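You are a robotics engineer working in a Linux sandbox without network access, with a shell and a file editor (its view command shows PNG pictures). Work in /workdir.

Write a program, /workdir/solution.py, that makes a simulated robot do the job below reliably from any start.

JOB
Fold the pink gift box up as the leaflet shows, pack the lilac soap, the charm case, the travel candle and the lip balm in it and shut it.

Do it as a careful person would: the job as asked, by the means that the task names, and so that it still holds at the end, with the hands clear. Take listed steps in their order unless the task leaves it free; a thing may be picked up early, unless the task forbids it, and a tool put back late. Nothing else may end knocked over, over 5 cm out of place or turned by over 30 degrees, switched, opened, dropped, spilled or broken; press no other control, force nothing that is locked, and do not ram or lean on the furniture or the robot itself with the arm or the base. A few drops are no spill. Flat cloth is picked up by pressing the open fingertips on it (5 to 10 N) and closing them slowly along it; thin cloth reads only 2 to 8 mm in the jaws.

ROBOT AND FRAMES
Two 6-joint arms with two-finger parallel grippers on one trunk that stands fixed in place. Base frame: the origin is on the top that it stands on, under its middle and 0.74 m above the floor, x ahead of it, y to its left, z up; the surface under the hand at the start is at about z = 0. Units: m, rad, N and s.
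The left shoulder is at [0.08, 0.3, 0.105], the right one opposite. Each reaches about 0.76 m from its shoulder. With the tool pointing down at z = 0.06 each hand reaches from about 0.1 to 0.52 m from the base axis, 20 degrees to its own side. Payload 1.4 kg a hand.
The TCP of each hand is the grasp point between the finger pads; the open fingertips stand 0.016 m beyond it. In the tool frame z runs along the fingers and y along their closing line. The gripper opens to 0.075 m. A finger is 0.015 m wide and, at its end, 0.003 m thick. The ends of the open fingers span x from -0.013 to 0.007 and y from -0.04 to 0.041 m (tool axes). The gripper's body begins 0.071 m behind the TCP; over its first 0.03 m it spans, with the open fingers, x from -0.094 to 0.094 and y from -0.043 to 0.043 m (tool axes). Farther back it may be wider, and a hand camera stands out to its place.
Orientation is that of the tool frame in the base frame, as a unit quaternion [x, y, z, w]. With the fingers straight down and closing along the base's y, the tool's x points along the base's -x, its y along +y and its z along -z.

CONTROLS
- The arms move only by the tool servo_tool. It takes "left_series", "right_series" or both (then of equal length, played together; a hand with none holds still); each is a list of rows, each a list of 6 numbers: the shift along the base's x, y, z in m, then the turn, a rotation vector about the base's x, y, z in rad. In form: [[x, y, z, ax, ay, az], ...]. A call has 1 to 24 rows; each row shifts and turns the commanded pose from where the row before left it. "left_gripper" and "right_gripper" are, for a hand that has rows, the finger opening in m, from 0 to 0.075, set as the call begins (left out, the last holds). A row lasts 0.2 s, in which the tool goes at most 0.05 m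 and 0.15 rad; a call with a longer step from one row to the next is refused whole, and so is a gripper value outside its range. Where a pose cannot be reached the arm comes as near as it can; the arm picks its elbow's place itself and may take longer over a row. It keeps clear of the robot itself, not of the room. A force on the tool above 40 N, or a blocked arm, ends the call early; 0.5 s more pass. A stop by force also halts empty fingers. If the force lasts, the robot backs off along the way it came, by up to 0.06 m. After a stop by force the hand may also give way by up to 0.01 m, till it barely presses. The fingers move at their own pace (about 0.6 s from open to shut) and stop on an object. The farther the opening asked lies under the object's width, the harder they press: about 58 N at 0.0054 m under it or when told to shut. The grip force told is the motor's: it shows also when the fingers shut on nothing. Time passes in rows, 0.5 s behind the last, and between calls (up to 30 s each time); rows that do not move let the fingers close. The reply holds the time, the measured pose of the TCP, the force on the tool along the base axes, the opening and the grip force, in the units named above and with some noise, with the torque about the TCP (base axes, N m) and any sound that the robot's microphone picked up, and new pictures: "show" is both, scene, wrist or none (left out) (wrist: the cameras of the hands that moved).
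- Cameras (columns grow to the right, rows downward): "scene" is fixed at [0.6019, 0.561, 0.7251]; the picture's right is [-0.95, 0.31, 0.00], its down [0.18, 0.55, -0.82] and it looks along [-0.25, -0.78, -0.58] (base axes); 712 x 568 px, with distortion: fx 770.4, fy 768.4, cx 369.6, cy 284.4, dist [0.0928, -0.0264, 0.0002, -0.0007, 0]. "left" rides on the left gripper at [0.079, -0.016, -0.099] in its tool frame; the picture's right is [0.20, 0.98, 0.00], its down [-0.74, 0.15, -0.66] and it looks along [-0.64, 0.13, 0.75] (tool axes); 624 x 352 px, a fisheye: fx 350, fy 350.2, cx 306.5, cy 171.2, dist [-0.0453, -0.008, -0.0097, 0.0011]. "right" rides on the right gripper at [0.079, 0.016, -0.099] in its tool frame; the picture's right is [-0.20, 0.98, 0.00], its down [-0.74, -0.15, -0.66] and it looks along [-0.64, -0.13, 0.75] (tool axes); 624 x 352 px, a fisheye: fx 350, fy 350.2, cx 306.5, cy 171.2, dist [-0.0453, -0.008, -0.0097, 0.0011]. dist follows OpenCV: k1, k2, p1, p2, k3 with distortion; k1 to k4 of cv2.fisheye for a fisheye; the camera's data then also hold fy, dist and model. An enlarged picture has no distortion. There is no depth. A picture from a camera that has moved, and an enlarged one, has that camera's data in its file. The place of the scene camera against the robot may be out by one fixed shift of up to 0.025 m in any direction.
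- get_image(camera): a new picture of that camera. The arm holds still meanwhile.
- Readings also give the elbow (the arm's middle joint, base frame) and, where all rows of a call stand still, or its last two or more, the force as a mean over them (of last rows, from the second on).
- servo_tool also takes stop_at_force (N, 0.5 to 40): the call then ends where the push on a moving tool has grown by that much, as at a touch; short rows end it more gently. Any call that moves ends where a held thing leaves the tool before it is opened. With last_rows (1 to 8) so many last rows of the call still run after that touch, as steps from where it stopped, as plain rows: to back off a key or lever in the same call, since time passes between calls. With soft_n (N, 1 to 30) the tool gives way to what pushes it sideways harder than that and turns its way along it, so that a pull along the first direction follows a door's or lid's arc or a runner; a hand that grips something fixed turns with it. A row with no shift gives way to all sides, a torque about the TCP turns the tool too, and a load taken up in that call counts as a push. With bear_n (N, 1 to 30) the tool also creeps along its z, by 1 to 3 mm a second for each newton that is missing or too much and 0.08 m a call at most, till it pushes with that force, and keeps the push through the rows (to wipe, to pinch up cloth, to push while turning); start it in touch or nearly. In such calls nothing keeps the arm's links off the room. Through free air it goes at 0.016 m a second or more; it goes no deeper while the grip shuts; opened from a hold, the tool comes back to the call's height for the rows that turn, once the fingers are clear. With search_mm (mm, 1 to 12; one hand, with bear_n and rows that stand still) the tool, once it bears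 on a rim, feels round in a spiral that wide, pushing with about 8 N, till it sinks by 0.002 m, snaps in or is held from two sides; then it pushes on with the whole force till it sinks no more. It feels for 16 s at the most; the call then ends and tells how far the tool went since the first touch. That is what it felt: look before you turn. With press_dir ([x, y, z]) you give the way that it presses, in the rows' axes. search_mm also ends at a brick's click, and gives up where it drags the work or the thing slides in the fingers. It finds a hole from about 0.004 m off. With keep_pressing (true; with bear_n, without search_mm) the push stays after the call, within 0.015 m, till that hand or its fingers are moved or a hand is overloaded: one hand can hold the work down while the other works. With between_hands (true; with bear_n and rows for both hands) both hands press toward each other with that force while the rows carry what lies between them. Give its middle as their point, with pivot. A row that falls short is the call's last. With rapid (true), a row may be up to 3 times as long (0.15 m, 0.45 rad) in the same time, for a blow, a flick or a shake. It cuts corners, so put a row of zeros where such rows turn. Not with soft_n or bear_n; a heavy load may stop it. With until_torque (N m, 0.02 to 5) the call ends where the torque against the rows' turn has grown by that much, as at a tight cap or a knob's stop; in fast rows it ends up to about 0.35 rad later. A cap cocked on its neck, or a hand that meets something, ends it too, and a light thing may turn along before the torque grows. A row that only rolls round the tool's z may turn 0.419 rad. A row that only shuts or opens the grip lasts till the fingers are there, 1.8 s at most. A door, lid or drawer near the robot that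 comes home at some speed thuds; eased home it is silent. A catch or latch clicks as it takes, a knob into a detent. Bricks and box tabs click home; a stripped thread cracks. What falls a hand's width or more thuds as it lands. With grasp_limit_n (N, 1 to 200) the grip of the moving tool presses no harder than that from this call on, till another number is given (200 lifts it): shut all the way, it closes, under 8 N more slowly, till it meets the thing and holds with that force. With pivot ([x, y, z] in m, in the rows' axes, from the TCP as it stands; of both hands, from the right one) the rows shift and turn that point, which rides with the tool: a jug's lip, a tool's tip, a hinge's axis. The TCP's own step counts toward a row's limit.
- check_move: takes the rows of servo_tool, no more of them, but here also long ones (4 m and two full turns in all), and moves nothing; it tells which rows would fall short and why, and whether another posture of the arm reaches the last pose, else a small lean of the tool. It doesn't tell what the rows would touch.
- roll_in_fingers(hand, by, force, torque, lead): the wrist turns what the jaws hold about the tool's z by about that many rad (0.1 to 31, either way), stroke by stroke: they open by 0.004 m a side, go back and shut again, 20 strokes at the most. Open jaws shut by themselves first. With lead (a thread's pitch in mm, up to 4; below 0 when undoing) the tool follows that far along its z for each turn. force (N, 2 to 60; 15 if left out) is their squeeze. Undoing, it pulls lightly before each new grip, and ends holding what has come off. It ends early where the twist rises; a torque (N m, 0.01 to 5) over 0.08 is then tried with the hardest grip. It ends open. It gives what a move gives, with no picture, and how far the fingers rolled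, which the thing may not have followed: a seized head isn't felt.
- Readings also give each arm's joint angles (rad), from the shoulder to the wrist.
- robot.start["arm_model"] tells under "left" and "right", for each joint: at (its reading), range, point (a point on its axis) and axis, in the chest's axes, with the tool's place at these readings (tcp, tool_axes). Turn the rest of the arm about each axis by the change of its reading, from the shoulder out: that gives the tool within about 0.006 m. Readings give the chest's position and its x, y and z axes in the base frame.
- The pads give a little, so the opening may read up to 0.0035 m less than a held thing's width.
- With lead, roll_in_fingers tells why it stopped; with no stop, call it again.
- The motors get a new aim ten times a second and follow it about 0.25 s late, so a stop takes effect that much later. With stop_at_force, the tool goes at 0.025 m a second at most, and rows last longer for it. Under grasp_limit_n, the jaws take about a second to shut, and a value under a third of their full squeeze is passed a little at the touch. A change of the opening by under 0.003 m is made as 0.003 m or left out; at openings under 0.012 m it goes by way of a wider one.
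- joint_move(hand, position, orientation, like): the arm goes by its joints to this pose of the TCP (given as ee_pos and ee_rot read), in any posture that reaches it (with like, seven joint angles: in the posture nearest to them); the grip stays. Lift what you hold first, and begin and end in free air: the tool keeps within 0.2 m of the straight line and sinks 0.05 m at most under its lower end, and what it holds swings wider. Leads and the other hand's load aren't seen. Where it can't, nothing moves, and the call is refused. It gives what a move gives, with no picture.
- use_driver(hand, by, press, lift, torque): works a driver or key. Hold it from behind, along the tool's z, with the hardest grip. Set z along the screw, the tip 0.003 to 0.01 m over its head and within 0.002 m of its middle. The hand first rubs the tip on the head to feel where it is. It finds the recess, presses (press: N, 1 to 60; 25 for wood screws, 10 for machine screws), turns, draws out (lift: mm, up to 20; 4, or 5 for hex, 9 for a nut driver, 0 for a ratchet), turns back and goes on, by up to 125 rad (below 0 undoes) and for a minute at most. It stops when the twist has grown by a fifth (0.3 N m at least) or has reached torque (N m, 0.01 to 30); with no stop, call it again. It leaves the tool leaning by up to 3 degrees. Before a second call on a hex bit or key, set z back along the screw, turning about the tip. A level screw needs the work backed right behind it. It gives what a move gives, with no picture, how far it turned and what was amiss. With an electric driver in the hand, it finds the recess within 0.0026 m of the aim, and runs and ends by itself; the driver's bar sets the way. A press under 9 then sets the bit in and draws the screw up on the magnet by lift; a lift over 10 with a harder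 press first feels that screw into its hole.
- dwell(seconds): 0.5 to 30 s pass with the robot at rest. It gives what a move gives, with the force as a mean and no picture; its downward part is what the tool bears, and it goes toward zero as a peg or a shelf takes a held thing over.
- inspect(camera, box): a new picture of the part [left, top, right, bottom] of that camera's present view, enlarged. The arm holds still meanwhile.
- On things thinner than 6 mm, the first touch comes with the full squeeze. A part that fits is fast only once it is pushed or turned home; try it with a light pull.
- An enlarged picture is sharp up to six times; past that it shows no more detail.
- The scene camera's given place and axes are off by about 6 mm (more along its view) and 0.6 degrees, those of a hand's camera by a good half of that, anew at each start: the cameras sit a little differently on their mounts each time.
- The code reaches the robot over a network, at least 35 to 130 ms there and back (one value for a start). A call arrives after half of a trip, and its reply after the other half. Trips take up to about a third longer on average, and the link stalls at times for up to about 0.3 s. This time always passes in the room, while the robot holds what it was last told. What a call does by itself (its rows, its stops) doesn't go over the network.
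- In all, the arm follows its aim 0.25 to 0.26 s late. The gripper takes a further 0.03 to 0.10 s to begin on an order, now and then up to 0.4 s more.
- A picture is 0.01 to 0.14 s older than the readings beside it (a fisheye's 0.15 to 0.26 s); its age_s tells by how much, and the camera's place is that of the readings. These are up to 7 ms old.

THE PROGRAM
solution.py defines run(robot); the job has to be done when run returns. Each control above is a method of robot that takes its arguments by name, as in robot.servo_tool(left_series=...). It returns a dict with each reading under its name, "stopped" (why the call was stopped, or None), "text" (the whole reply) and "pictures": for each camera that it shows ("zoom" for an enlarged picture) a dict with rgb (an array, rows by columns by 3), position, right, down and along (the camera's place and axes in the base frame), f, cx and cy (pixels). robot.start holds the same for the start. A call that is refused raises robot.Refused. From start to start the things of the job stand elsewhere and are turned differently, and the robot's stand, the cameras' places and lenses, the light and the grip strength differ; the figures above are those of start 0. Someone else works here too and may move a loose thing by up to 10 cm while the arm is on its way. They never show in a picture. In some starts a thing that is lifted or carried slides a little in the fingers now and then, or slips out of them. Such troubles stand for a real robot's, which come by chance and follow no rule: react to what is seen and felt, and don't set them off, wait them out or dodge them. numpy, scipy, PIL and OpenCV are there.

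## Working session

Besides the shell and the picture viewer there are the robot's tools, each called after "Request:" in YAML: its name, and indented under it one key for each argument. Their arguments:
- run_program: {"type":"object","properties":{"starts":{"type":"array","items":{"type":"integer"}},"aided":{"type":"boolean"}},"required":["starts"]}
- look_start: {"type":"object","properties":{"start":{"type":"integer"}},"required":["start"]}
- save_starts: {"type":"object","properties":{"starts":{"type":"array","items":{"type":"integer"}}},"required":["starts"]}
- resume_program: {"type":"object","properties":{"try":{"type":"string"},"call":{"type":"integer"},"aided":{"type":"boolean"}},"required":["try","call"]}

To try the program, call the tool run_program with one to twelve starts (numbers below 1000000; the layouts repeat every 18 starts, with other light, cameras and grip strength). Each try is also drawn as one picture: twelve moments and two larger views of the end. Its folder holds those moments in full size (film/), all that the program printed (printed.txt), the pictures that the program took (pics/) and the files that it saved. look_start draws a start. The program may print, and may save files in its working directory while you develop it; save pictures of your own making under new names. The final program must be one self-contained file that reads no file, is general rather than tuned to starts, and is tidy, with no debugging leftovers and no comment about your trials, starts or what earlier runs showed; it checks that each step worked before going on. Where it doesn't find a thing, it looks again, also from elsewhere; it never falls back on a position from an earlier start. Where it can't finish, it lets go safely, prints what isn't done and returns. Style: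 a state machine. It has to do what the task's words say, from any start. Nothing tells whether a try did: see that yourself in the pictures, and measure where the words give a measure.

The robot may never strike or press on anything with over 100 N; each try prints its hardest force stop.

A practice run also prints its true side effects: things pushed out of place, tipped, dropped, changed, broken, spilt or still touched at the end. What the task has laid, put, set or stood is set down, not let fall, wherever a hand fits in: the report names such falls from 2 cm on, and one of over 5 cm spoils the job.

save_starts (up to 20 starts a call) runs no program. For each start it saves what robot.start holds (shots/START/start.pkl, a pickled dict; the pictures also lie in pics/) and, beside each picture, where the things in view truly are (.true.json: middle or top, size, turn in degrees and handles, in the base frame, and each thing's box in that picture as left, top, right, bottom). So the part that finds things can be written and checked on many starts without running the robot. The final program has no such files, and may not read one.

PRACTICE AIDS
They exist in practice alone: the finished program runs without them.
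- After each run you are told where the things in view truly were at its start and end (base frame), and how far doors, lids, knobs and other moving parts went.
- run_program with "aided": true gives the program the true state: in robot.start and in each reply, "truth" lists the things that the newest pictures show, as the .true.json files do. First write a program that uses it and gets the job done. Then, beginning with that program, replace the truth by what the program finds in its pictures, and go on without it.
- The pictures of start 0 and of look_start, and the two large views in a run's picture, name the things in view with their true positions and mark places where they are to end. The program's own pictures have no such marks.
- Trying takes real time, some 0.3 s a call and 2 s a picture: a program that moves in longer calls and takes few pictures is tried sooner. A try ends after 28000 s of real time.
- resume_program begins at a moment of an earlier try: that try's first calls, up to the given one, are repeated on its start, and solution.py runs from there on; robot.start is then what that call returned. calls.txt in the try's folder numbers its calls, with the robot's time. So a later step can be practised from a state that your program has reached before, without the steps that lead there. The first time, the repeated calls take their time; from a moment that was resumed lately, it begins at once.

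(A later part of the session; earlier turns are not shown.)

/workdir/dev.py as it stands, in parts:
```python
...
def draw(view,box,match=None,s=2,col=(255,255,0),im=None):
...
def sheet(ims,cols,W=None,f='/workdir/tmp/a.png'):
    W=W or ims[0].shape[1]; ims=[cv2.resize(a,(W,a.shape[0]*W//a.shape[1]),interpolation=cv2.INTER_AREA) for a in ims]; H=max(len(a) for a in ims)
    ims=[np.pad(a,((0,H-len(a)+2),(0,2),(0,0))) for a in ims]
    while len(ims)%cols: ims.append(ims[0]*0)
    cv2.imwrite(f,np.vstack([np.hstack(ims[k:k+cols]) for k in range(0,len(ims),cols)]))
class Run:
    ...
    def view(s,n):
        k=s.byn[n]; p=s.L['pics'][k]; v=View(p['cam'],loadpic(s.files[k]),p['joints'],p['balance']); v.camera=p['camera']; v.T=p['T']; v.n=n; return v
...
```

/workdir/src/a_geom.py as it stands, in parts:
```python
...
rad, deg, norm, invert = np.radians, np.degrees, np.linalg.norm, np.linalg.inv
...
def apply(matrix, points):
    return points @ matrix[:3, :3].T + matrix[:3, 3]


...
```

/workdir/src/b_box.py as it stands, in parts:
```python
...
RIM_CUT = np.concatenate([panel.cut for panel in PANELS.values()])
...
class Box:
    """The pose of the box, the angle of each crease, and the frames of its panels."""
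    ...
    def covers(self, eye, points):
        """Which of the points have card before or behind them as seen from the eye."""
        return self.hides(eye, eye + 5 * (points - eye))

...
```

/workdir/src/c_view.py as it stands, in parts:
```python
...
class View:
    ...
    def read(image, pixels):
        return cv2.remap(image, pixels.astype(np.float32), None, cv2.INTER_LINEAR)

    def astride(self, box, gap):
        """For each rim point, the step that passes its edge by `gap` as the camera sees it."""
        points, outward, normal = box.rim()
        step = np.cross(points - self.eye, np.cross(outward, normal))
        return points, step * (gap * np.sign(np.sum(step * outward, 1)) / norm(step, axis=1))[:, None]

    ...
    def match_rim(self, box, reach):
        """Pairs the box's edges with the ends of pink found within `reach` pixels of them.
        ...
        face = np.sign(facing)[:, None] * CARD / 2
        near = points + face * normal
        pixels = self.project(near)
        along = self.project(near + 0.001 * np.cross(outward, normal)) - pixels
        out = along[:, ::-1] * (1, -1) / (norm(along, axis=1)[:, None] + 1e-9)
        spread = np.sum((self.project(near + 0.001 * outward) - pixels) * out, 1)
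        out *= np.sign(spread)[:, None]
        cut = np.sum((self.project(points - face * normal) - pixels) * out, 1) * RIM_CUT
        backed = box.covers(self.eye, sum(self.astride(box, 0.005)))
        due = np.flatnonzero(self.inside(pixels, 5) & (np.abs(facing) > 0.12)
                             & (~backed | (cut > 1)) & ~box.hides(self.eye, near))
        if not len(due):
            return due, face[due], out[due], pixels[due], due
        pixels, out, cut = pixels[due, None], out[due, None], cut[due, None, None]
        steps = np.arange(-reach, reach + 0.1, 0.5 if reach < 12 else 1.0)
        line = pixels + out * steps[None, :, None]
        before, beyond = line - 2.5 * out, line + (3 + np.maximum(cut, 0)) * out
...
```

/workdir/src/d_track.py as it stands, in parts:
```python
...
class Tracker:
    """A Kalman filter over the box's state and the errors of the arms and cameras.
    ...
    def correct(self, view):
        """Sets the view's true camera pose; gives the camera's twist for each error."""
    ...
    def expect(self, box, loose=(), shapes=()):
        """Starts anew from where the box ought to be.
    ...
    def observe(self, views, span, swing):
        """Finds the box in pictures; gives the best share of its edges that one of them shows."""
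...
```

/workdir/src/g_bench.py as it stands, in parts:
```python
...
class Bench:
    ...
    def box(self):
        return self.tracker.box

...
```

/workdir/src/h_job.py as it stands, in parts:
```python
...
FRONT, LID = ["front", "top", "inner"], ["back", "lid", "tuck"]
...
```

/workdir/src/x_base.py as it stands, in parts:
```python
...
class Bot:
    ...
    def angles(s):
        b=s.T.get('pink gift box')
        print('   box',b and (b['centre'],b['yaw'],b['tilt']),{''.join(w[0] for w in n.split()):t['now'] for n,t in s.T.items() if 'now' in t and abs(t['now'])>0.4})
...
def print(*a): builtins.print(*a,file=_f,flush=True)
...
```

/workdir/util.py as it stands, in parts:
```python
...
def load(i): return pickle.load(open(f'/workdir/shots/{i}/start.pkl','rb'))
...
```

```bash
cd /workdir && mkdir -p old/v7 && cp src/*.py old/v7/; ./out 072 '*' '!!|END' ; ./out 072 54 . | sed -n '/== raise_front/,$p' | head -60
```

```text
#### 072_start33
!! TROUBLE the travel candle is not where it was seen ['clear_table', 'park', 'carry', 'carry', 'hover']
!! TROUBLE stopped in row 2 (left hand): the force on the tool passed its limit at 40 N (the readings are from after the stop); the commanded pose is now the measured one
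== END done 649 t1008 (285,83,2) h94 ba=87 li=93 tu=85 be+89 w+87 be-89 w-87
#### 072_start37
!! TROUBLE stopped in row 2 (left hand): the held thing left the tool; the commanded pose is now the measured one ['tuck_in', 'tuck_in', 'play']
== END done 540 t896 (273,77,2) h93 ba=87 li=93 tu=85 be+89 w+89 be-89 w-89
#### 072_start44
!! TROUBLE the fingers do not get down beside the charm case ['pack', 'carry', 'carry', 'pick', 'pick']
!! TROUBLE stopped in row 6 (left hand): the held thing left the tool; the commanded pose is now the measured one ['tuck_in', 'tuck_in', 'rise', 'play']
== END done 621 t1060 (287,102,2) h94 ba=88 li=92 tu=88 be+89 w+88 be-89 w-90
#### 072_start47
== END done 540 t892 (284,84,2) h94 ba=87 li=93 tu=85 be+89 w+89 be-89 w-88
#### 072_start52
== END done 617 t972 (271,97,2) h91 ba=87 li=93 tu=85 be+89 w+88 be-89 w-88
#### 072_start54
!! TROUBLE stopped in row 1 (right hand): the force on the tool passed its limit at 40 N (the readings are from after the stop); the commanded pose is now the measured on
!! TROUBLE the inner wall does not come down ['roll_front']
!! TROUBLE the inner wall does not come down ['roll_front']
!! TROUBLE the inner wall does not come down ['roll_front']
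!! TROUBLE stopped in row 1 (left hand): the held thing left the tool; the commanded pose is now the measured one ['recover', 'recover', 'let_go', 'release', 'grip', 'pla
== END recover 386 t636 (232,-38,2) h61 to=47 in=45 s+72 fe+29 be+85 s-69 fe-85 be-86
#### 072_start57
!! TROUBLE the travel candle is not where it was seen ['pack', 'carry', 'carry', 'hover']
== END done 610 t1004 (285,88,2) h94 ba=87 li=93 tu=85 be+89 w+89 be-89 w-88
#### 072_start60
== END done 561 t943 (271,92,2) h93 ba=87 li=93 tu=84 be+89 w+87 be-89 w-87
#### 072_start64
!! TROUBLE INJECTED ['lock_front']
!! TROUBLE the inner wall does not come down ['roll_front']
!! TROUBLE the inner wall does not come down ['roll_front']
!! TROUBLE the inner wall does not come down ['roll_front']
!! TROUBLE the inner wall does not come down ['roll_front']
== END recover 463 t716 (256,-1,2) h66 to=4 in=60 s+64 fe+60 be+85 s-76 fe-83 be-86
#### 072_start66
!! TROUBLE the lilac soap is not where it was put ['clear_table', 'park', 'carry', 'carry']
!! TROUBLE INJECTED ['tuck_in', 'tuck_in', 'counted']
!! TROUBLE the left hand does not hold the base panel ['raise_lid', 'take', 'clamp', 'check_grips']
!! TROUBLE the left hand does not hold the base panel ['raise_lid', 'take', 'clamp', 'check_grips']
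!! TROUBLE the left hand does not hold the base panel ['raise_lid', 'take', 'clamp', 'check_grips']
== END recover 623 t1055 (276,169,2) h95 fr=32 to=39 in=58 ba=46 li=32 tu=58 s+67 fe+68 be+86 w+89 s-68 be-86 w-88
#### 072_start68
!! TROUBLE an arm fell short of its path ['pack', 'carry', 'carry', 'pick', 'pick', 'lower', 'play']
!! TROUBLE stopped in row 5 (right hand): the held thing left the tool; the commanded pose is now the measured one ['pack', 'carry', 'carry', 'ferry', 'play']
== END done 597 t956 (270,84,2) h93 ba=87 li=93 tu=86 be+89 w+88 be-89 w-88
#### 072_start71
!! TROUBLE INJECTED ['lock_front']
!! TROUBLE the inner wall does not come down ['roll_front']
!! TROUBLE the inner wall does not come down ['roll_front']
!! TROUBLE an ear is in the inner wall's way ['roll_front']
!! TROUBLE the inner wall does not come down ['roll_front']
== END recover 437 t693 (266,2,2) h67 fr=93 to=3 in=96 s+85 fe+128 be+85 s-86 fe-136 be-68
== raise_front 211 t386 (286,-1,2) h-6 s+70 fe+68 be+86 s-69 fe-85 be-87
  . look 230 l q0.72 +9 +2 +0.7
== roll_front 230 t419 (253,2,2) h66 fr=42 s+64 fe+69 be+86 s-92 fe-90 be-87
  . look 232 l q0.76 +9 +1 +0.4
== lock_front 254 t449 (253,0,2) h67 fr=90 to=65 in=114 s+88 fe+90 be+85 s-88 fe-90 be-87
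  . look 260 r q0.43 +13 +11 +0.2
== recover 268 t466 (250,-5,2) h66 fr=90 to=64 in=116 s+88 fe+90 be+85 s-88 fe-90 be-87
!! TROUBLE stopped in row 1 (right hand): the force on the tool passed its limit at 40 N (the readings are from after the stop); the commanded pose is now the measured on
   268  (250,-5,2) h66 fr=90 to=64 in=116 s+88 fe+90 be+85 s-88 fe-90 be-87 | w 8.4 0.0 F [0, 0, -1] [-1, -1, -1]
  . look 275 lr q0.74 +9 +1 +0.5 in 35/66 fe+ 67/76
== check_front 275 t476 (250,13,2) h66 fr=52 to=37 in=66 s+76 fe+76 be+85 s-70 fe-85 be-87
== raise_front 275 t476 (250,13,2) h66 fr=52 to=37 in=66 s+76 fe+76 be+85 s-70 fe-85 be-87
== roll_front 283 t493 (254,2,2) h66 fr=51 to=37 in=66 s+76 fe+76 be+85 s-92 fe-88 be-87
  . look 285 l q0.55 +10 -6 -0.0 in 35/66
== recover 306 t522 (251,-5,2) h69 to=32 in=69 s+68 fe+41 be+85 s-86 fe-85 be-87
!! TROUBLE the inner wall does not come down ['roll_front']
   306  (251,-5,2) h69 to=32 in=69 s+68 fe+41 be+85 s-86 fe-85 be-87 | w 2.4 1.8 F [4, 10, 10] [-1, -4, 21]
  . look 315 lr q0.67 +9 +2 +0.4 fr 42/13 to 9/30 in 9/55
== check_front 315 t534 (232,-34,2) h66 fr=13 to=30 in=55 s+67 fe+53 be+85 s-69 fe-85 be-87
== raise_front 315 t534 (232,-34,2) h66 fr=13 to=30 in=55 s+67 fe+53 be+85 s-69 fe-85 be-87
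== roll_front 322 t551 (248,-3,2) h66 fr=13 to=30 in=55 s+67 fe+53 be+85 s-91 fe-85 be-87
  . look 324 l q0.32 +11 +29 -1.2 fr 42/13 to 9/30 in 9/55
== recover 344 t579 (248,-3,2) h67 to=40 in=52 s+76 fe+30 be+85 s-88 fe-85 be-87
!! TROUBLE the inner wall does not come down ['roll_front']
   344  (248,-3,2) h67 to=40 in=52 s+76 fe+30 be+85 s-88 fe-85 be-87 | w 19.5 2.1 F [0, 9, 11] [-1, -10, 20]
  . look 352 lr q0.71 +9 +2 +0.2 fr 37/13 to 13/30 in 12/55
== check_front 352 t589 (224,-36,2) h60 fr=13 to=30 in=55 s+63 fe+48 be+85 s-69 fe-84 be-87
== raise_front 352 t589 (224,-36,2) h60 fr=13 to=30 in=55 s+63 fe+48 be+85 s-69 fe-84 be-87
== roll_front 360 t606 (254,-3,2) h66 fr=10 to=30 in=55 s+63 fe+48 be+85 s-92 fe-84 be-87
  . look 362 l q0.34 +14 +20 -1.6 fr 36/10 to 13/30 in 12/55
== recover 382 t633 (254,-3,2) h66 to=27 in=95 s+65 fe+61 be+85 s-86 fe-85 be-87
!! TROUBLE the inner wall does not come down ['roll_front']
   382  (254,-3,2) h66 to=27 in=95 s+65 fe+61 be+85 s-86 fe-85 be-87 | w 29.1 2.1 F [-3, 5, 20] [-2, -8, 16]
== recover 385 t636 (232,-38,2) h61 to=47 in=45 s+72 fe+29 be+85 s-69 fe-85 be-86
!! TROUBLE stopped in row 1 (left hand): the held thing left the tool; the commanded pose is now the measured one ['recover', 'recover', 'let_go', 'release', 'grip', 'pla
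   385  (232,-38,2) h61 to=47 in=45 s+72 fe+29 be+85 s-69 fe-85 be-86 | w 3.0 30.0 F [-1, 1, 2] [1, 0, -1]
== END recover 386 t636 (232,-38,2) h61 to=47 in=45 s+72 fe+29 be+85 s-69 fe-85 be-86
```

```bash
cd /workdir && cat tmp/rl.py tmp/cl.py; ./out 072 66 . | sed -n '/== raise_lid/,$p' | head -50
```

```text
# rl.py RUN [k] : roll+lock trace
exec(open('/workdir/dev.py').read())
for r in sys.argv[1:]:
  r,*k=r.split(':'); R=Run(r); print('##',r); b=None; prev=None
  for n,name,kw,e in R.L['log']:
    if e.get('truth'): b=truebox(e['truth'],b)
    w=[x[0] for x in e['where']]
    if name!='servo_tool' or not ('roll_front' in w or 'lock_front' in w): continue
    if k and not int(k[0])<=n<=int(k[1]): continue
    S=pickle.loads([s for m,s in R.L['snaps'] if m<=n][-1]); t=Tracker(); t.errors=S['errors']
    B=Box(*[l['found'] for l in R.L['looks'] if l['n']<=n][-1]) if R.L['looks'][0]['n']<=n else Box(*S['box'])
    h='left' if 'left_series' in kw else 'right'
    T=invert(B.place)@t.tool(h,inverse(h,pose(e[h+'_ee_pos'],Rotation.from_quat(e[h+'_ee_rot']).as_matrix()))); wd=e[h+'_grip_width']; a=b.angles
    tips=[np.round(apply(T,vec(0,s*wd/2,TIP))*1e3).astype(int) for s in (1,-1)]
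    print(n,h[0],w[-2][:6],'%d,%d|%d,%d v%d'%(tips[0][0],tips[0][2],tips[1][0],tips[1][2],tips[0][1]),'F%d,%d'%tuple((B.place[:3,:3].T@e[h+'_wrist_force'])[::2]),'f%.0f t%.0f i%.0f s%.0f/%.0f e%.0f/%.0f'%tuple(a[x] for x in ('front','top','inner','side+','side-','front ear+','front ear-')),'%.0f,%.0f,%.0f h%.0f'%(*b.centre*1e3,b.heading),e.get('heard') or '')
import sys,pickle,glob,numpy as np
r=sys.argv[1]; a,b=int(sys.argv[2]),int(sys.argv[3])
L=pickle.load(open(f'runs/{r}/log.pkl','rb'))['log']
for n,name,k,x in L:
    if a<=n<=b:
        w='/'.join(f for f,_ in x['where'][-4:] if f not in('play','step','work','run'))
        if name!='servo_tool': print(n,name,w); continue
        hs=[h for h in('left','right') if h+'_series' in k]
        s=''
        for h in hs: s+=' %s rows%d g=%s p%s w%.1f gf%.0f F%s'%(h[0],len(k[h+'_series']),k.get(h+'_gripper') and round(k[h+'_gripper'],3),np.round(np.array(x[h+'_ee_pos'])*1e3).astype(int).tolist(),x[h+'_grip_width']*1e3,x[h+'_grasp_force'],np.round(x[h+'_wrist_force']).astype(int).tolist())
        g=''
        if len(sys.argv)>4:
            for t in x.get('truth',[]):
                if any(q in t['name'] for q in sys.argv[4:]) and 'box' not in t['name']: g+=' | %s %s y%s'%(t['name'][-5:],np.round(np.array(t['centre'])*1e3).astype(int).tolist(),t.get('yaw_deg',t.get('turn')))
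        print(n,'%.1f'%x['clock'],w,s,g,(x['stopped'] or '')[:70])
== raise_lid 489 t811 (272,83,2) h97 ba=17 tu=44 be+86 w+90 be-87 w-90
  . look 497 r q0.47 -10 -3 -0.2
  . look 508 l q0.58 -9 -6 -0.7 to 86/77
== tuck_in 508 t847 (285,92,2) h95 ba=91 li=56 tu=44 be+90 w+90 be-87 w-89
== recover 512 t854 (286,93,2) h95 ba=84 li=71 tu=97 be+89 w+90 be-89 w-89
!! TROUBLE INJECTED ['tuck_in', 'tuck_in', 'counted']
   512  (286,93,2) h95 ba=84 li=71 tu=97 be+89 w+90 be-89 w-89 | w 40.2 0.0 F [0, 6, 4] [1, -6, 0]
  . look 518 lr q0.65 -8 -2 -0.8 to 86/77
== check_lid 518 t863 (285,92,2) h94 ba=49 li=37 tu=48 be+87 w+90 be-87 w-89
== raise_lid 518 t863 (285,92,2) h94 ba=49 li=37 tu=48 be+87 w+90 be-87 w-89
  . look 526 r q0.45 -10 -0 -0.1 to 86/76 in 94/104
  . look 535 l q0.00 -72 -67 -8.6 to 86/75 in 94/104 ba 91/66 li 54/36
== tuck_in 535 t901 (272,156,2) h94 ba=66 li=36 tu=48 be+87 w+90 be-87 w-89
  . look 555 lr q0.55 -5 -6 -0.4 to 86/75 in 94/104 w+ 100/90
== check_lid 555 t928 (269,161,2) h95 ba=44 li=29 tu=40 be+87 w+90 be-87 w-89
== raise_lid 555 t928 (269,161,2) h95 ba=44 li=29 tu=40 be+87 w+90 be-87 w-89
  . look 563 r q0.48 -7 -5 -0.1 to 86/74 in 94/106 w+ 99/90
  . look 572 l q0.32 -5 +13 -0.7 fr 89/52 to 86/46 in 94/64 fe+ 90/122 w+ 99/90 fe- 90/132
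== tuck_in 572 t967 (278,127,2) h95 fr=52 to=46 in=64 ba=89 li=48 tu=40 fe+122 be+93 w+90 fe-132 be-94 w-89
  . look 592 lr q0.60 -7 -5 -0.5 fr 89/43 to 86/42 in 94/61 s+ 90/73 fe+ 90/71 w+ 102/89 s- 89/70 fe- 90/81 w- 102/88
== check_lid 592 t993 (276,162,2) h95 fr=43 to=42 in=61 ba=46 li=32 tu=58 s+73 fe+71 be+86 w+89 s-70 be-86 w-88
== raise_lid 592 t993 (276,162,2) h95 fr=43 to=42 in=61 ba=46 li=32 tu=58 s+73 fe+71 be+86 w+89 s-70 be-86 w-88
== recover 597 t1007 (277,158,2) h95 fr=26 to=68 ba=46 li=32 tu=58 s+73 be+86 w+89 s-69 be-86 w-88
!! TROUBLE the left hand does not hold the base panel ['raise_lid', 'take', 'clamp', 'check_grips']
   597  (277,158,2) h95 fr=26 to=68 ba=46 li=32 tu=58 s+73 be+86 w+89 s-69 be-86 w-88 | w 0.0 74.9 F [0, 0, 2] [1, 0, 1]
  . look 605 lr q0.53 -6 -5 -0.7 fr 89/31 to 86/46 in 94/65 s+ 90/66 fe+ 90/78 w+ 108/89 s- 90/68 w- 104/88
== check_lid 605 t1017 (275,169,2) h95 fr=31 to=46 in=65 ba=46 li=32 tu=58 s+66 be+86 w+89 s-68 be-86 w-88
== raise_lid 605 t1017 (275,169,2) h95 fr=31 to=46 in=65 ba=46 li=32 tu=58 s+66 be+86 w+89 s-68 be-86 w-88
== recover 609 t1030 (276,169,2) h95 fr=29 to=44 in=64 ba=46 li=32 tu=58 s+67 fe+74 be+86 w+89 s-68 be-86 w-88
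!! TROUBLE the left hand does not hold the base panel ['raise_lid', 'take', 'clamp', 'check_grips']
   609  (276,169,2) h95 fr=29 to=44 in=64 ba=46 li=32 tu=58 s+67 fe+74 be+86 w+89 s-68 be-86 w-88 | w 0.0 74.9 F [0, 0, 1] [2, 1, 2]
  . look 617 lr q0.53 +1 -3 -0.5 fr 89/32 to 86/39 in 94/58 s+ 90/67 fe+ 90/68 w+ 114/89 s- 89/68 w- 104/88
== check_lid 617 t1040 (275,169,2) h95 fr=32 to=39 in=58 ba=46 li=32 tu=58 s+67 fe+68 be+86 w+89 s-68 be-86 w-88
== raise_lid 617 t1040 (275,169,2) h95 fr=32 to=39 in=58 ba=46 li=32 tu=58 s+67 fe+68 be+86 w+89 s-68 be-86 w-88
== recover 622 t1055 (276,169,2) h95 fr=32 to=39 in=58 ba=46 li=32 tu=58 s+67 fe+68 be+86 w+89 s-68 be-86 w-88
!! TROUBLE the left hand does not hold the base panel ['raise_lid', 'take', 'clamp', 'check_grips']
   622  (276,169,2) h95 fr=32 to=39 in=58 ba=46 li=32 tu=58 s+67 fe+68 be+86 w+89 s-68 be-86 w-88 | w 0.0 74.9 F [0, -1, 1] [1, 0, 1]
== END recover 623 t1055 (276,169,2) h95 fr=32 to=39 in=58 ba=46 li=32 tu=58 s+67 fe+68 be+86 w+89 s-68 be-86 w-88
```

```bash
cd /workdir && python3 tmp/rl.py 072_start54:246:306; for s in 37 44 52 47 33 60 66 68 57; do python3 tmp/rl.py 072_start$s | tail -16 | grep -E "press|grip|lock_f" | head -8 | awk -v s=$s 'BEGIN{printf "%s:",s} NR==1||NR==4||NR==5||NR==7{printf " [%s %s %s %s %s %s]",$4,$5,$6,$8,$9,$14} END{print ""}'; done
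```

```text
## 072_start54
246 l roll 82,34|32,48 v47 F0,1 f89 t62 i32 s85/92 e94/90 253,1,2 h66 
247 l roll 84,30|32,36 v47 F2,5 f90 t69 i45 s86/92 e94/90 253,1,2 h66 
248 l pinch 67,19|39,18 v44 F2,6 f90 t70 i78 s87/92 e92/90 254,2,2 h66 
249 l pinch 67,3|40,3 v46 F0,6 f90 t69 i86 s87/92 e92/90 254,2,2 h66 
250 r hold_s -35,22|-35,22 v-91 F-3,13 f90 t68 i88 s87/88 e91/90 254,2,2 h66 
251 l pinch 66,4|47,4 v46 F1,4 f90 t65 i103 s88/88 e91/90 254,1,2 h66 
252 l pinch 64,4|55,4 v46 F1,4 f90 t65 i114 s88/88 e90/90 253,0,2 h67 
253 r hold_s -34,22|-34,22 v-92 F0,15 f90 t65 i114 s88/88 e90/90 253,0,2 h67 
254 l pinch 64,4|54,4 v46 F0,-1 f90 t65 i114 s88/88 e90/90 253,0,2 h67 
255 r releas -33,24|-33,24 v-93 F0,2 f90 t65 i114 s88/88 e90/90 253,-0,2 h67 
256 r grip -33,24|-33,23 v-82 F0,0 f90 t65 i114 s88/88 e90/90 253,-0,2 h67 
257 r releas -55,52|-55,51 v-83 F0,-1 f90 t65 i114 s88/88 e90/90 253,-0,2 h67 
258 r rise -56,68|-57,67 v-83 F0,0 f90 t65 i115 s88/88 e90/90 253,-1,2 h67 
259 r travel 56,65|56,65 v-76 F-3,-1 f90 t65 i115 s88/88 e90/90 253,-1,2 h67 
261 r settle 53,59|53,59 v-69 F-4,0 f90 t65 i115 s88/88 e90/90 253,-1,2 h67 
262 r settle 57,57|57,57 v-71 F-4,-1 f90 t65 i115 s88/88 e90/90 253,-1,2 h67 
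263 r press 60,48|60,48 v-74 F2,5 f90 t65 i115 s88/88 e90/90 253,-1,2 h67 
264 r press 60,47|60,47 v-75 F1,11 f90 t65 i115 s88/88 e90/90 253,-1,2 h67 
265 r press 60,46|60,46 v-74 F0,21 f90 t65 i115 s88/88 e90/90 253,-1,2 h67 
266 r press 60,45|60,45 v-74 F-3,23 f90 t65 i115 s88/88 e90/90 253,-1,2 h67 
267 l lock_f 57,5|44,5 v45 F0,0 f90 t64 i111 s88/88 e90/90 253,-1,3 h67 
268 l grip 52,5|44,5 v45 F0,0 f90 t64 i116 s88/88 e90/90 250,-5,2 h66 
284 l roll_f 148,61|100,83 v32 F0,0 f51 t37 i66 s76/92 e76/88 254,2,2 h66 
286 l roll_f 96,41|47,57 v49 F4,3 f50 t37 i66 s75/92 e75/88 254,2,2 h66 
287 l roll 97,40|47,56 v50 F4,5 f49 t37 i66 s74/92 e74/88 254,1,2 h66 
288 l roll 109,28|57,36 v50 F3,4 f29 t40 i65 s70/92 e67/88 254,1,2 h66 
289 l roll 105,32|54,43 v50 F3,3 f35 t40 i65 s70/92 e72/88 254,1,2 h66 
290 l roll 108,29|56,35 v50 F6,3 f30 t40 i65 s70/92 e69/88 254,1,2 h66 
291 l roll 106,31|54,40 v50 F3,4 f33 t40 i65 s70/92 e71/88 254,1,2 h66 
292 l roll 110,24|58,24 v50 F4,3 f24 t40 i65 s70/92 e69/88 254,1,2 h66 
293 l roll 101,36|50,48 v50 F2,3 f42 t40 i64 s69/92 e76/88 254,1,2 h66 
294 l roll 108,28|56,35 v50 F5,4 f29 t40 i64 s70/92 e69/88 254,1,2 h66 
295 l roll 105,31|54,40 v50 F4,3 f34 t40 i64 s70/92 e70/88 254,1,2 h66 
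296 l roll 110,24|58,23 v50 F5,2 f23 t40 i64 s70/92 e69/88 254,1,2 h66 
297 l roll 101,36|50,47 v50 F2,4 f41 t40 i63 s69/92 e74/88 254,1,2 h66 
298 l roll 106,30|54,37 v50 F4,5 f32 t40 i63 s70/92 e69/88 254,1,2 h66 
299 l roll 103,33|52,42 v50 F3,4 f36 t40 i63 s70/92 e71/88 254,1,2 h66 
300 l roll 110,23|58,23 v50 F5,3 f23 t40 i63 s70/92 e69/88 254,1,2 h66 
301 l pinch 107,11|80,5 v55 F8,2 f7 t47 i65 s70/92 e59/88 252,-2,2 h68 
302 l pinch 107,8|81,2 v55 F7,9 f-0 t52 i64 s71/92 e59/88 252,-3,2 h68 
303 r hold_s -31,35|-31,35 v-90 F0,12 f-0 t52 i64 s71/87 e59/85 252,-3,2 h68 
304 l pinch 114,9|97,5 v56 F0,1 f2 t39 i64 s68/87 e45/85 252,-3,2 h68 
305 l play 106,7|89,3 v58 F7,9 f-0 t40 i66 s68/86 e47/85 252,-4,2 h68 
306 l pinch 106,6|104,5 v59 F10,10 f0 t32 i69 s68/86 e41/85 251,-5,2 h69 
37: [60,50|60,50 v-72 F-1,5 t70 i110 ] [60,48|60,48 v-72 F-2,26 t71 i109 ] [57,7|44,8 v47 F0,0 t81 i98 click,] [63,43|63,43 v-73 F-2,27 t81 i98 ]
44: [59,47|59,47 v-74 F0,0 t78 i103 ] [59,43|59,43 v-74 F-1,24 t78 i103 ] [58,6|45,5 v45 F0,0 t80 i99 click,] [61,41|61,41 v-74 F-1,27 t80 i99 ]
52: [59,47|59,47 v-72 F0,5 t71 i109 ] [58,43|58,43 v-72 F-1,24 t81 i99 ] [57,4|44,4 v46 F0,0 t90 i89 ] [58,40|58,40 v-72 F-2,26 t91 i88 ]
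47: [59,45|59,45 v-73 F0,1 t71 i109 ] [58,40|58,40 v-73 F-1,23 t81 i100 click,] [61,6|48,6 v42 F0,0 t82 i97 ] [59,39|59,39 v-73 F-4,26 t86 i94 ]
33: [57,49|57,49 v-72 F2,7 t62 i117 ] [56,43|56,43 v-72 F-1,24 t81 i100 click,] [58,5|45,5 v47 F0,0 t82 i97 ] [55,41|55,41 v-72 F-2,27 t84 i95 ]
60: [59,47|59,47 v-73 F2,4 t71 i109 ] [59,42|59,42 v-73 F-2,24 t82 i98 ] [58,5|44,5 v44 F0,0 t90 i89 ] [58,39|58,39 v-72 F-2,26 t91 i88 ]
66: [58,49|58,49 v-73 F1,6 t68 i112 ] [57,42|57,42 v-73 F-1,23 t80 i101 click,] [58,4|45,4 v44 F0,0 t80 i99 ] [57,40|57,40 v-72 F-3,27 t80 i99 ]
68: [59,47|59,47 v-72 F2,5 t68 i112 ] [59,43|59,43 v-73 F-1,24 t81 i100 click,] [58,7|44,7 v40 F0,0 t81 i98 ] [58,41|58,41 v-73 F-3,27 t86 i93 ]
57: [58,48|58,48 v-75 F2,6 t68 i112 ] [58,42|58,42 v-76 F-1,24 t81 i100 click,] [59,6|46,6 v42 F0,0 t81 i98 ] [58,41|58,41 v-75 F-3,27 t84 i95 ]
```

```bash
cd /workdir && for s in 37 44 52 47 33 54 60 64 66 68 57; do echo -n "$s: "; ./out 072 $s . | sed -n '/== roll_front/,/== fold_tuck/p' | grep look | head -3 | cut -c10-48 | tr '\n' '|'; echo; done; cat > tmp/m1.py <<'EOF'
exec(open('/workdir/dev.py').read())
ims=[]
for r in sys.argv[1:]:
    R=Run(r); l=[l for l in R.L['looks'] if l['state']=='lock_front'][0]; v=R.view(l['n']); B=Box(*l['found'])
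    print(r,l['n'],{k:round(B.angles[k]) for k in FRONT+['side-','side+']},{k:round(l['true'][1][k]) for k in FRONT}, np.round(apply(invert(B.place),v.eye)*1e3))
    ims.append(draw(v,B,v.match_rim(B,3)))
sheet(ims,1,1100)
EOF
python3 tmp/m1.py 072_start54 072_start57
```

```text
37: 243 l q0.59 +9 +5 +1.1|271 r q0.40 +12 +18 +1.1|285 r q0.40 +17 +14 +1.1|
44: 243 l q0.77 -2 -1 +0.1|271 r q0.43 +2 +10 +0.2|285 r q0.43 +3 +10 -0.0|
52: 333 l q0.49 +5 -0 -0.3|362 r q0.40 +8 +9 +0.1|380 lr q0.82 +6 +1 +0.1|
47: 244 l q0.76 -5 -1 +0.9|272 r q0.43 -2 +10 +1.0|286 r q0.42 -1 +10 +0.9|
33: 324 l q0.52 -5 +0 +0.4|354 r q0.42 +1 +12 +0.2|368 r q0.42 +4 +12 +0.3|
54: 232 l q0.76 +9 +1 +0.4|260 r q0.43 +13 +11 +0.2|275 lr q0.74 +9 +1 +0.5 in 35/66 fe+ 67|
60: 259 l q0.59 +8 -2 -0.4|289 r q0.51 +10 +7 -0.2|307 lr q0.81 +9 -1 -0.2|
64: 286 l q0.45 +3 -2 +0.3|318 lr q0.79 +3 +0 +0.2 to 40/49 fe+ 68|327 l q0.74 +3 -3 +0.0 to 39/49 fe+ 68/|
66: 253 l q0.53 -9 -5 -0.7|282 r q0.37 -5 +7 -0.8|300 lr q0.82 -9 -3 -0.6|
68: 244 l q0.55 +11 +0 +1.2|272 r q0.42 +13 +13 +1.1|290 lr q0.83 +9 +3 +1.1|
57: 285 l q0.43 -4 -2 +0.3|314 r q0.44 -2 +10 +0.3|331 lr q0.82 -5 +2 +0.5|
072_start54 260 {'front': 90, 'top': 68, 'inner': 112, 'side-': 89, 'side+': 90} {'front': 90, 'top': 65, 'inner': 115} [-48. -58. 170.]
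072_start57 314 {'front': 90, 'top': 68, 'inner': 112, 'side-': 90, 'side+': 90} {'front': 90, 'top': 68, 'inner': 112} [-44. -55. 171.]
```

View /workdir/tmp/a.png

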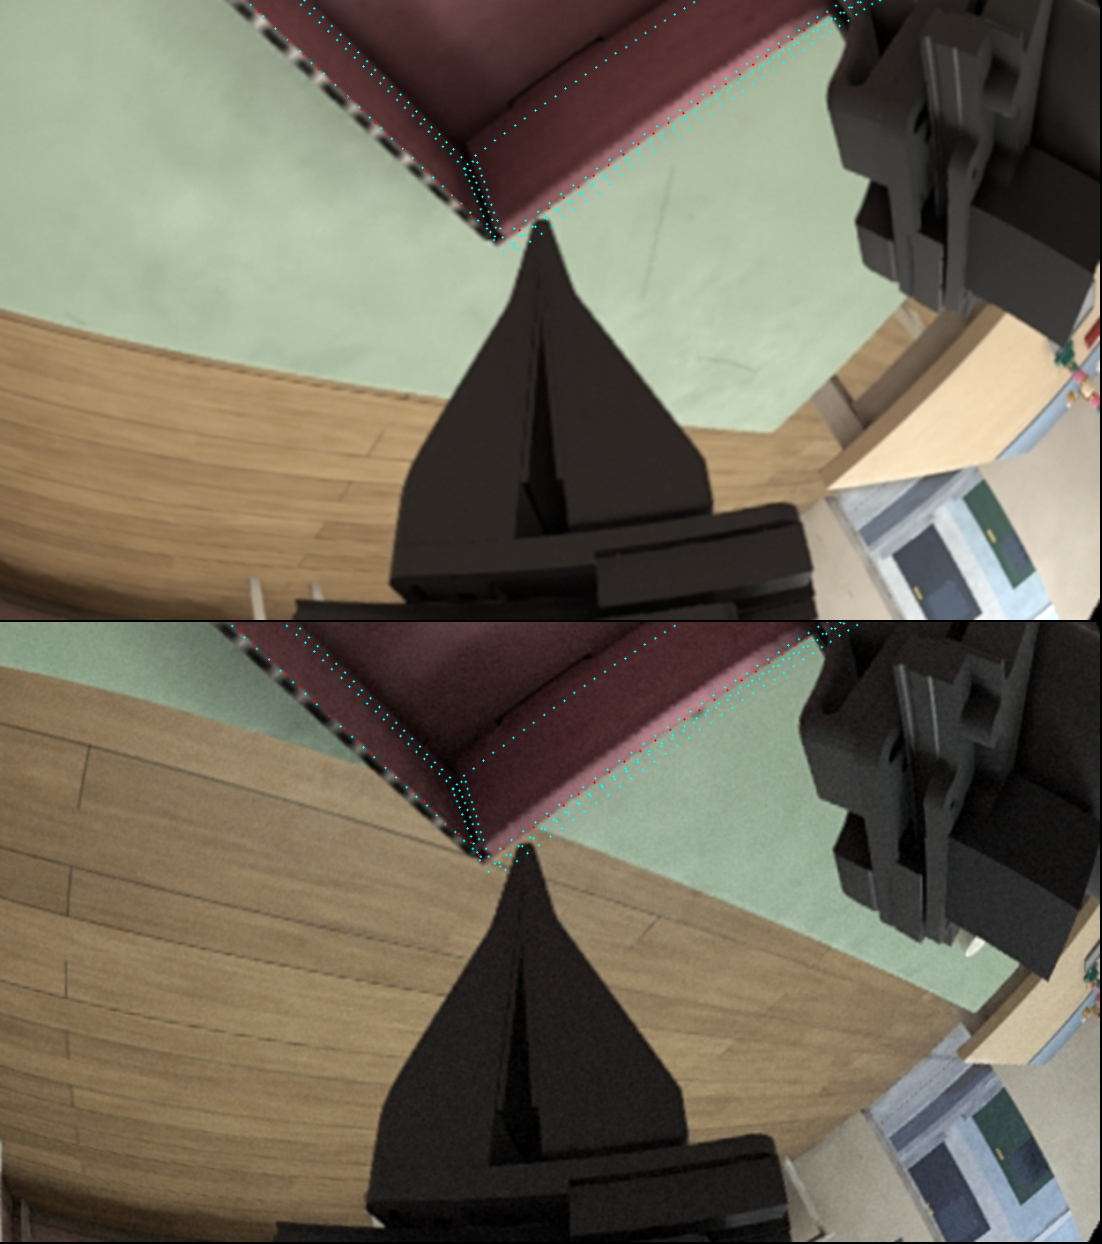

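```bash
cd /workdir && cat > tmp/m2.py <<'EOF'
exec(open('/workdir/dev.py').read())
# offset of each single-hand glance against the neighbouring two-hand looks, in the box frame
from collections import defaultdict
D=defaultdict(list)
for d in sorted(glob.glob('/workdir/runs/07[12]_*')+glob.glob('/workdir/runs/069_*')):
    L=pickle.load(open(d+'/log.pkl','rb')); ref=None; seen=set()
    for l in L['looks']:
        if not l.get('true') or 'found' not in l: continue
        e=(l['found'][0]-l['true'][0])[:3,3]
        if len(l['pics'])==2: ref=e
        elif ref is not None and l['state'] in('raise_front','roll_front','lock_front','raise_lid'):
            key=(l['state'],L['pics'][l['pics'][0]]['cam'])
            if key in seen: continue
            seen.add(key); D[key+(d.split('/')[-1][:3],)].append(l['true'][0][:3,:3].T@(e-ref)*1e3)
for k in sorted(D): a=np.array(D[k]); print(k,'u',a[:,0].round().astype(int),'v',a[:,1].round().astype(int))
EOF
python3 tmp/m2.py; python3 - <<'EOF'
exec(open('/workdir/dev.py').read())
for r in ('072_start54','072_start57','071_start41'):
    R=Run(r); l=[l for l in R.L['looks'] if l['state']=='lock_front'][0]; v=R.view(l['n']); print(r,v.lens.get('age_s'),np.round(np.array(R.log[l['n']-1][2]['right_series'])[:,:3]*1e3).tolist())
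EOF
```

```text
('lock_front', 'right', '069') u [10  9 10 11 12  9 11 10  9] v [ 1  2  2 -1  0  1  1  1  1]
('lock_front', 'right', '071') u [12 12 11 10 11 11 12 31] v [1 0 0 0 0 0 0 0]
('lock_front', 'right', '072') u [12 12 11 10  9 10 10  9 12 10] v [-3 -1  0  0  1  0  0  1  0  0]
('raise_front', 'left', '069') u [ 2  0  1  0  1  1  2 -1 -1] v [ 2 -2  1 -2 -2 -1 -1 -4  1]
('raise_front', 'left', '071') u [-5  0  2  1 -1  0  1 -1  1] v [-5 -3  0 -1 -2 -3  0 -2  1]
('raise_front', 'left', '072') u [ 0 -1  0  0  0  1 -4  0  0  0 -1  1] v [-3 -3 -2 -2  1  0 -4 -1 -3  0 -3  1]
('raise_lid', 'left', '069') u [ 1  1 -4  2 -1 -2  0  0 -2] v [  0   0   0  -1  -1   1  -1   1 -12]
('raise_lid', 'left', '071') u [-3 -3  0 -1  0 -2 -3] v [-1 -4  0  0 -3  1 -2]
('raise_lid', 'left', '072') u [-1  1  1  0 -1 -3 -2 -3  1] v [ 0 -3 -1 -3  2 -2  2  0 -1]
('raise_lid', 'right', '069') u [ 2  2 -1  1 -1  0  1  0  0] v [1 2 1 2 1 3 2 2 1]
('raise_lid', 'right', '071') u [0 0 1 1 0 0 0] v [2 0 2 1 1 2 0]
('raise_lid', 'right', '072') u [1 0 1 1 1 1 0 0 1] v [1 1 2 0 2 2 3 1 1]
('roll_front', 'left', '069') u [ 1  0  0 -1  0  0  1 -2 -2] v [ 2 -2  2 -2 -3 -1 -2 -4  0]
('roll_front', 'left', '071') u [-1 -1  2  1 -2  0  0 -1  0] v [-1 -2  0 -1 -2 -2  0 -2  1]
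('roll_front', 'left', '072') u [-1 -1  0  0 -1  0 -2 -1  0 -1 -2  0] v [-3 -3 -1 -2  0  0 -3 -1 -2  0 -3  1]
072_start54 0.196 [[9.0, 19.0, 2.0], [8.0, 19.0, -1.0], [6.0, 20.0, 1.0], [4.0, 19.0, -2.0], [2.0, 19.0, -4.0], [0.0, 18.0, -6.0], [0.0, 0.0, 0.0]]
072_start57 0.165 [[9.0, 18.0, 1.0], [7.0, 19.0, -2.0], [7.0, 19.0, 1.0], [5.0, 19.0, -1.0], [3.0, 18.0, -4.0], [1.0, 17.0, -6.0], [0.0, 0.0, 0.0]]
071_start41 0.244 [[8.0, 19.0, 3.0], [6.0, 19.0, 1.0], [7.0, 19.0, 3.0], [5.0, 19.0, 1.0], [2.0, 18.0, -2.0], [-0.0, 16.0, -4.0], [0.0, 0.0, 0.0]]
```

```bash
cd /workdir && cat >> dev.py <<'EOF'
def replay(R,l,shapes=(),guess=None,loose=None):
    t=Tracker(); t.errors=l['errors'].copy(); t.spread=l['spread'].copy(); t.box=Box(*l['guess']); t.loose=set(l['loose']); t.shapes=list(shapes)
    if guess is not None: t.loose=set(); t.expect(guess,loose or ())
    vs=[R.view(R.L['pics'][k]['n']) for k in l['pics']]
    for v in vs: t.correct(v)
    q=t.observe(vs,l['span'],l['swing']); return t,vs,q
EOF
cat > tmp/m3.py <<'EOF'
exec(open('/workdir/dev.py').read())
src=open('/workdir/src/c_view.py').read()
for gap in (0.005,0.003,0.002):
    exec(src.replace('sum(self.astride(box, 0.005)))','sum(self.astride(box, 0.005))) | (~RIM_CUT & box.covers(self.eye, sum(self.astride(box, %g))))'%gap)); out=[]
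    for d in sorted(glob.glob('/workdir/runs/072_*')):
        R=Run(d.split('/')[-1]); ref=None
        for l in R.L['looks']:
            if len(l['pics'])==2: ref=(l['found'][0]-l['true'][0])[:3,3]
            elif l['state']=='lock_front':
                t,vs,q=replay(R,l); e=(t.box.place-l['true'][0])[:3,3]; out.append('%.0f,%.0f q%.2f'%(*(l['true'][0][:3,:3].T@(e-ref)*1e3)[:2],q))
                if '54' in d: im=draw(vs[0],t.box,vs[0].match_rim(t.box,3),s=4)[:600,800:2000]
                break
    print(gap,out)
sheet([im],1)
EOF
python3 tmp/m3.py
```

```text
0.005 ['12,-3 q0.42', '12,-1 q0.40', '11,0 q0.43', '10,-0 q0.43', '9,1 q0.40', '10,-0 q0.43', '10,-0 q0.44', '9,1 q0.51', '12,0 q0.37', '10,0 q0.42']
0.003 ['12,-3 q0.43', '12,-1 q0.44', '11,0 q0.43', '5,-1 q0.00', '9,1 q0.42', '10,-0 q0.43', '7,-2 q0.00', '9,1 q0.76', '12,0 q0.41', '10,0 q0.43']
0.002 ['12,-0 q0.39', '9,-2 q0.72', '10,-1 q0.75', '-8,-1 q0.68', '6,1 q0.69', '2,0 q0.00', '8,0 q0.71', '8,-1 q0.73', '9,-2 q0.72', '7,0 q0.69']
```

View /workdir/tmp/a.png

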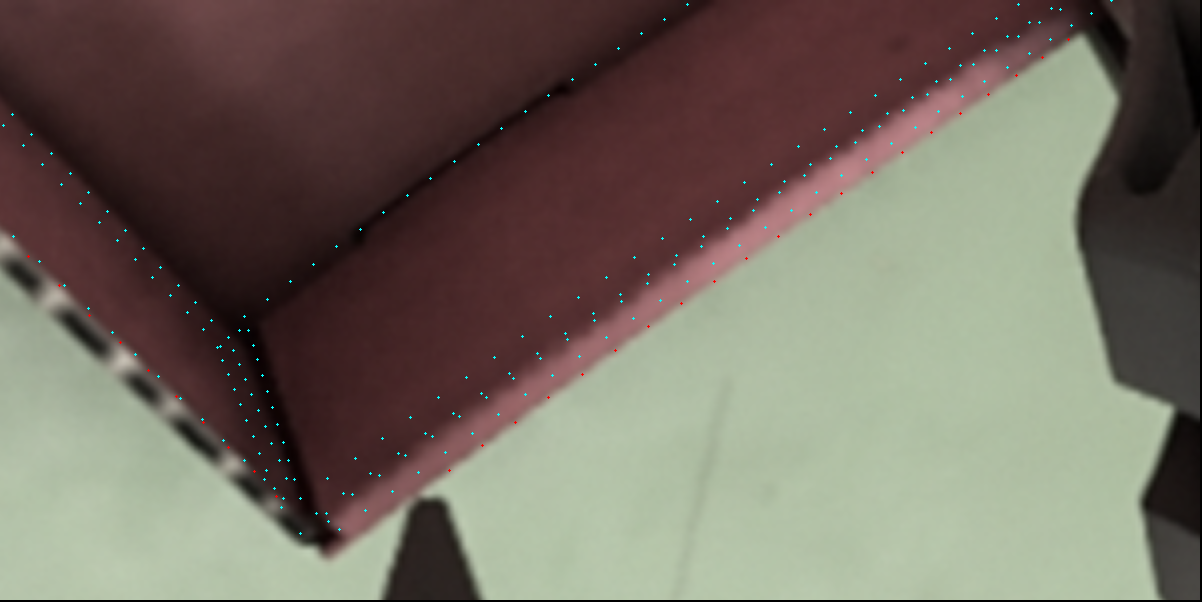

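```bash
cd /workdir && for r in runs/07[12]_* runs/069_*; do s=$(basename $r); python3 tmp/rl.py $s 2>/dev/null | grep -E " press | lock_f " | awk -v s=$s '$3=="press"{k++; if(k%6==1){printf "\n%s: %s F%s %s", s, substr($4,1,5), substr($6,2), $8} else if(k%6==4||k%6==5) printf " -> %s %s %s %s", substr($4,1,5),$6,$8,substr($14,1,1)} $3=="lock_f"&&k%6==4{printf " (open %s %s %s %s)",$8,$9,$12,substr($14,1,1)}'; done | sed 's/_start/:/'
```

```text
071:39: 59,47 F1,5 t69 -> 58,41 F-1,23 t81 c (open t81 i98 261,-4,2 ) -> 58,40 F-3,27 t81 
071:41: 60,48 F2,7 t68 -> 60,43 F-4,23 t70  (open t70 i108 272,-6,2 ) -> 59,41 F-1,28 t70 
071:41: 58,48 F0,5 t70 -> 59,43 F-1,24 t71  (open t71 i105 271,-6,2 ) -> 59,42 F-2,27 t69 
071:41: 59,48 F2,6 t69 -> 58,43 F-3,23 t80 c (open t81 i98 271,-6,2 ) -> 59,41 F-3,27 t82 
071:43: 58,46 F0,3 t71 -> 57,41 F0,23 t81  (open t90 i89 248,-3,2 ) -> 57,39 F-2,26 t92 
071:45: 58,48 F1,5 t64 -> 57,43 F-2,25 t80 c (open t81 i98 257,-10,2 ) -> 56,41 F-2,27 t85 
071:47: 60,45 F1,3 t68 -> 59,40 F-1,22 t81 c (open t81 i98 266,-8,2 ) -> 60,39 F-3,26 t85 
071:49: 57,48 F1,6 t65 -> 57,42 F-3,23 t80 c (open t81 i98 260,-5,2 ) -> 57,41 F-2,28 t84 
071:5: 59,48 F-1,5 t68 -> 59,42 F-2,24 t81 c (open t81 i98 271,-7,2 ) -> 59,41 F-3,27 t87 
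072:33: 58,48 F2,7 t65 -> 59,43 F0,24 t65  (open t61 i115 263,-8,2 ) -> 62,-1 F0,15 t69 
072:33: 62,44 F0,4 t68 -> 61,40 F-1,23 t68  (open t64 i110 260,-9,5 ) -> 62,40 F-2,26 t63 
072:33: 57,49 F2,7 t62 -> 56,43 F-1,24 t81 c (open t82 i97 261,-10,3 ) -> 55,41 F-2,27 t84 
072:37: 60,49 F2,6 t68 -> 60,47 F-3,26 t69  (open t71 i103 254,-11,3 ) -> 59,42 F-2,28 t70 
072:37: 60,50 F-1,5 t70 -> 60,48 F-2,26 t71  (open t81 i98 255,-12,5 c) -> 63,43 F-2,27 t81 
072:44: 59,48 F1,2 t68 -> 58,44 F-3,21 t70  (open t70 i108 263,1,3 ) -> 59,43 F-2,26 t70 
072:44: 59,48 F2,2 t69 -> 59,43 F-1,23 t70  (open t75 i104 263,1,3 ) -> 57,41 F0,28 t74 
072:44: 59,48 F1,0 t74 -> 58,43 F-1,23 t74  (open t78 i101 264,1,2 ) -> 57,40 F-1,26 t78 
072:44: 59,47 F0,0 t78 -> 59,43 F-1,24 t78  (open t80 i99 264,1,2 c) -> 61,41 F-1,27 t80 
072:47: 60,45 F1,2 t67 -> 59,41 F-1,24 t68  (open t71 i106 264,-3,2 ) -> 60,40 F-2,27 t71 
072:47: 59,45 F0,1 t71 -> 58,40 F-1,23 t81 c (open t82 i97 265,-3,2 ) -> 59,39 F-4,26 t86 
072:52: 59,47 F0,5 t71 -> 58,43 F-1,24 t81  (open t90 i89 254,-2,2 ) -> 58,40 F-2,26 t91 
072:54: 60,48 F2,5 t65 -> 60,45 F-3,23 t65  (open t64 i111 253,-1,3 )
072:57: 58,48 F2,6 t68 -> 58,42 F-1,24 t81 c (open t81 i98 261,-8,2 ) -> 58,41 F-3,27 t84 
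072:60: 59,47 F2,4 t71 -> 59,42 F-2,24 t82  (open t90 i89 251,-2,2 ) -> 58,39 F-2,26 t91 
072:66: 58,49 F1,6 t68 -> 57,42 F-1,23 t80 c (open t80 i99 265,-6,2 ) -> 57,40 F-3,27 t80 
072:68: 59,47 F2,5 t68 -> 59,43 F-1,24 t81 c (open t81 i98 252,-7,2 ) -> 58,41 F-3,27 t86 
069:0: 58,49 F2,6 t66 -> 57,44 F-2,24 t80 c (open t80 i98 250,-0,2 ) -> 57,41 F0,27 t84 
069:10: 58,47 F1,5 t74 -> 58,42 F-1,23 t82  (open t90 i89 256,-4,2 ) -> 57,40 F-1,26 t92 
069:12: 58,46 F2,7 t68 -> 57,40 F-1,23 t80 c (open t81 i98 266,-3,2 ) -> 56,38 F-3,25 t84 
069:14: 59,48 F1,5 t72 -> 57,45 F-1,26 t81  (open t86 i93 252,-5,2 ) -> 58,40 F-1,29 t90 
069:15: 59,48 F2,5 t68 -> 59,43 F-1,23 t75  (open t82 i97 266,-8,2 c) -> 59,41 F-2,27 t83 
069:16: 58,48 F2,6 t68 -> 57,43 F-2,25 t81 c (open t82 i97 252,-1,2 ) -> 57,40 F-3,27 t89 
069:17: 58,47 F2,6 t67 -> 58,41 F-1,24 t80 c (open t80 i98 260,0,2 ) -> 57,39 F-2,27 t83 
069:6: 60,47 F2,3 t70 -> 60,43 F0,24 t81  (open t83 i96 251,2,2 ) -> 59,40 F-1,26 t86 
069:7: 58,46 F2,4 t67 -> 57,41 F0,24 t81 c (open t81 i98 249,-0,2 ) -> 56,38 F-2,27 t86 
```

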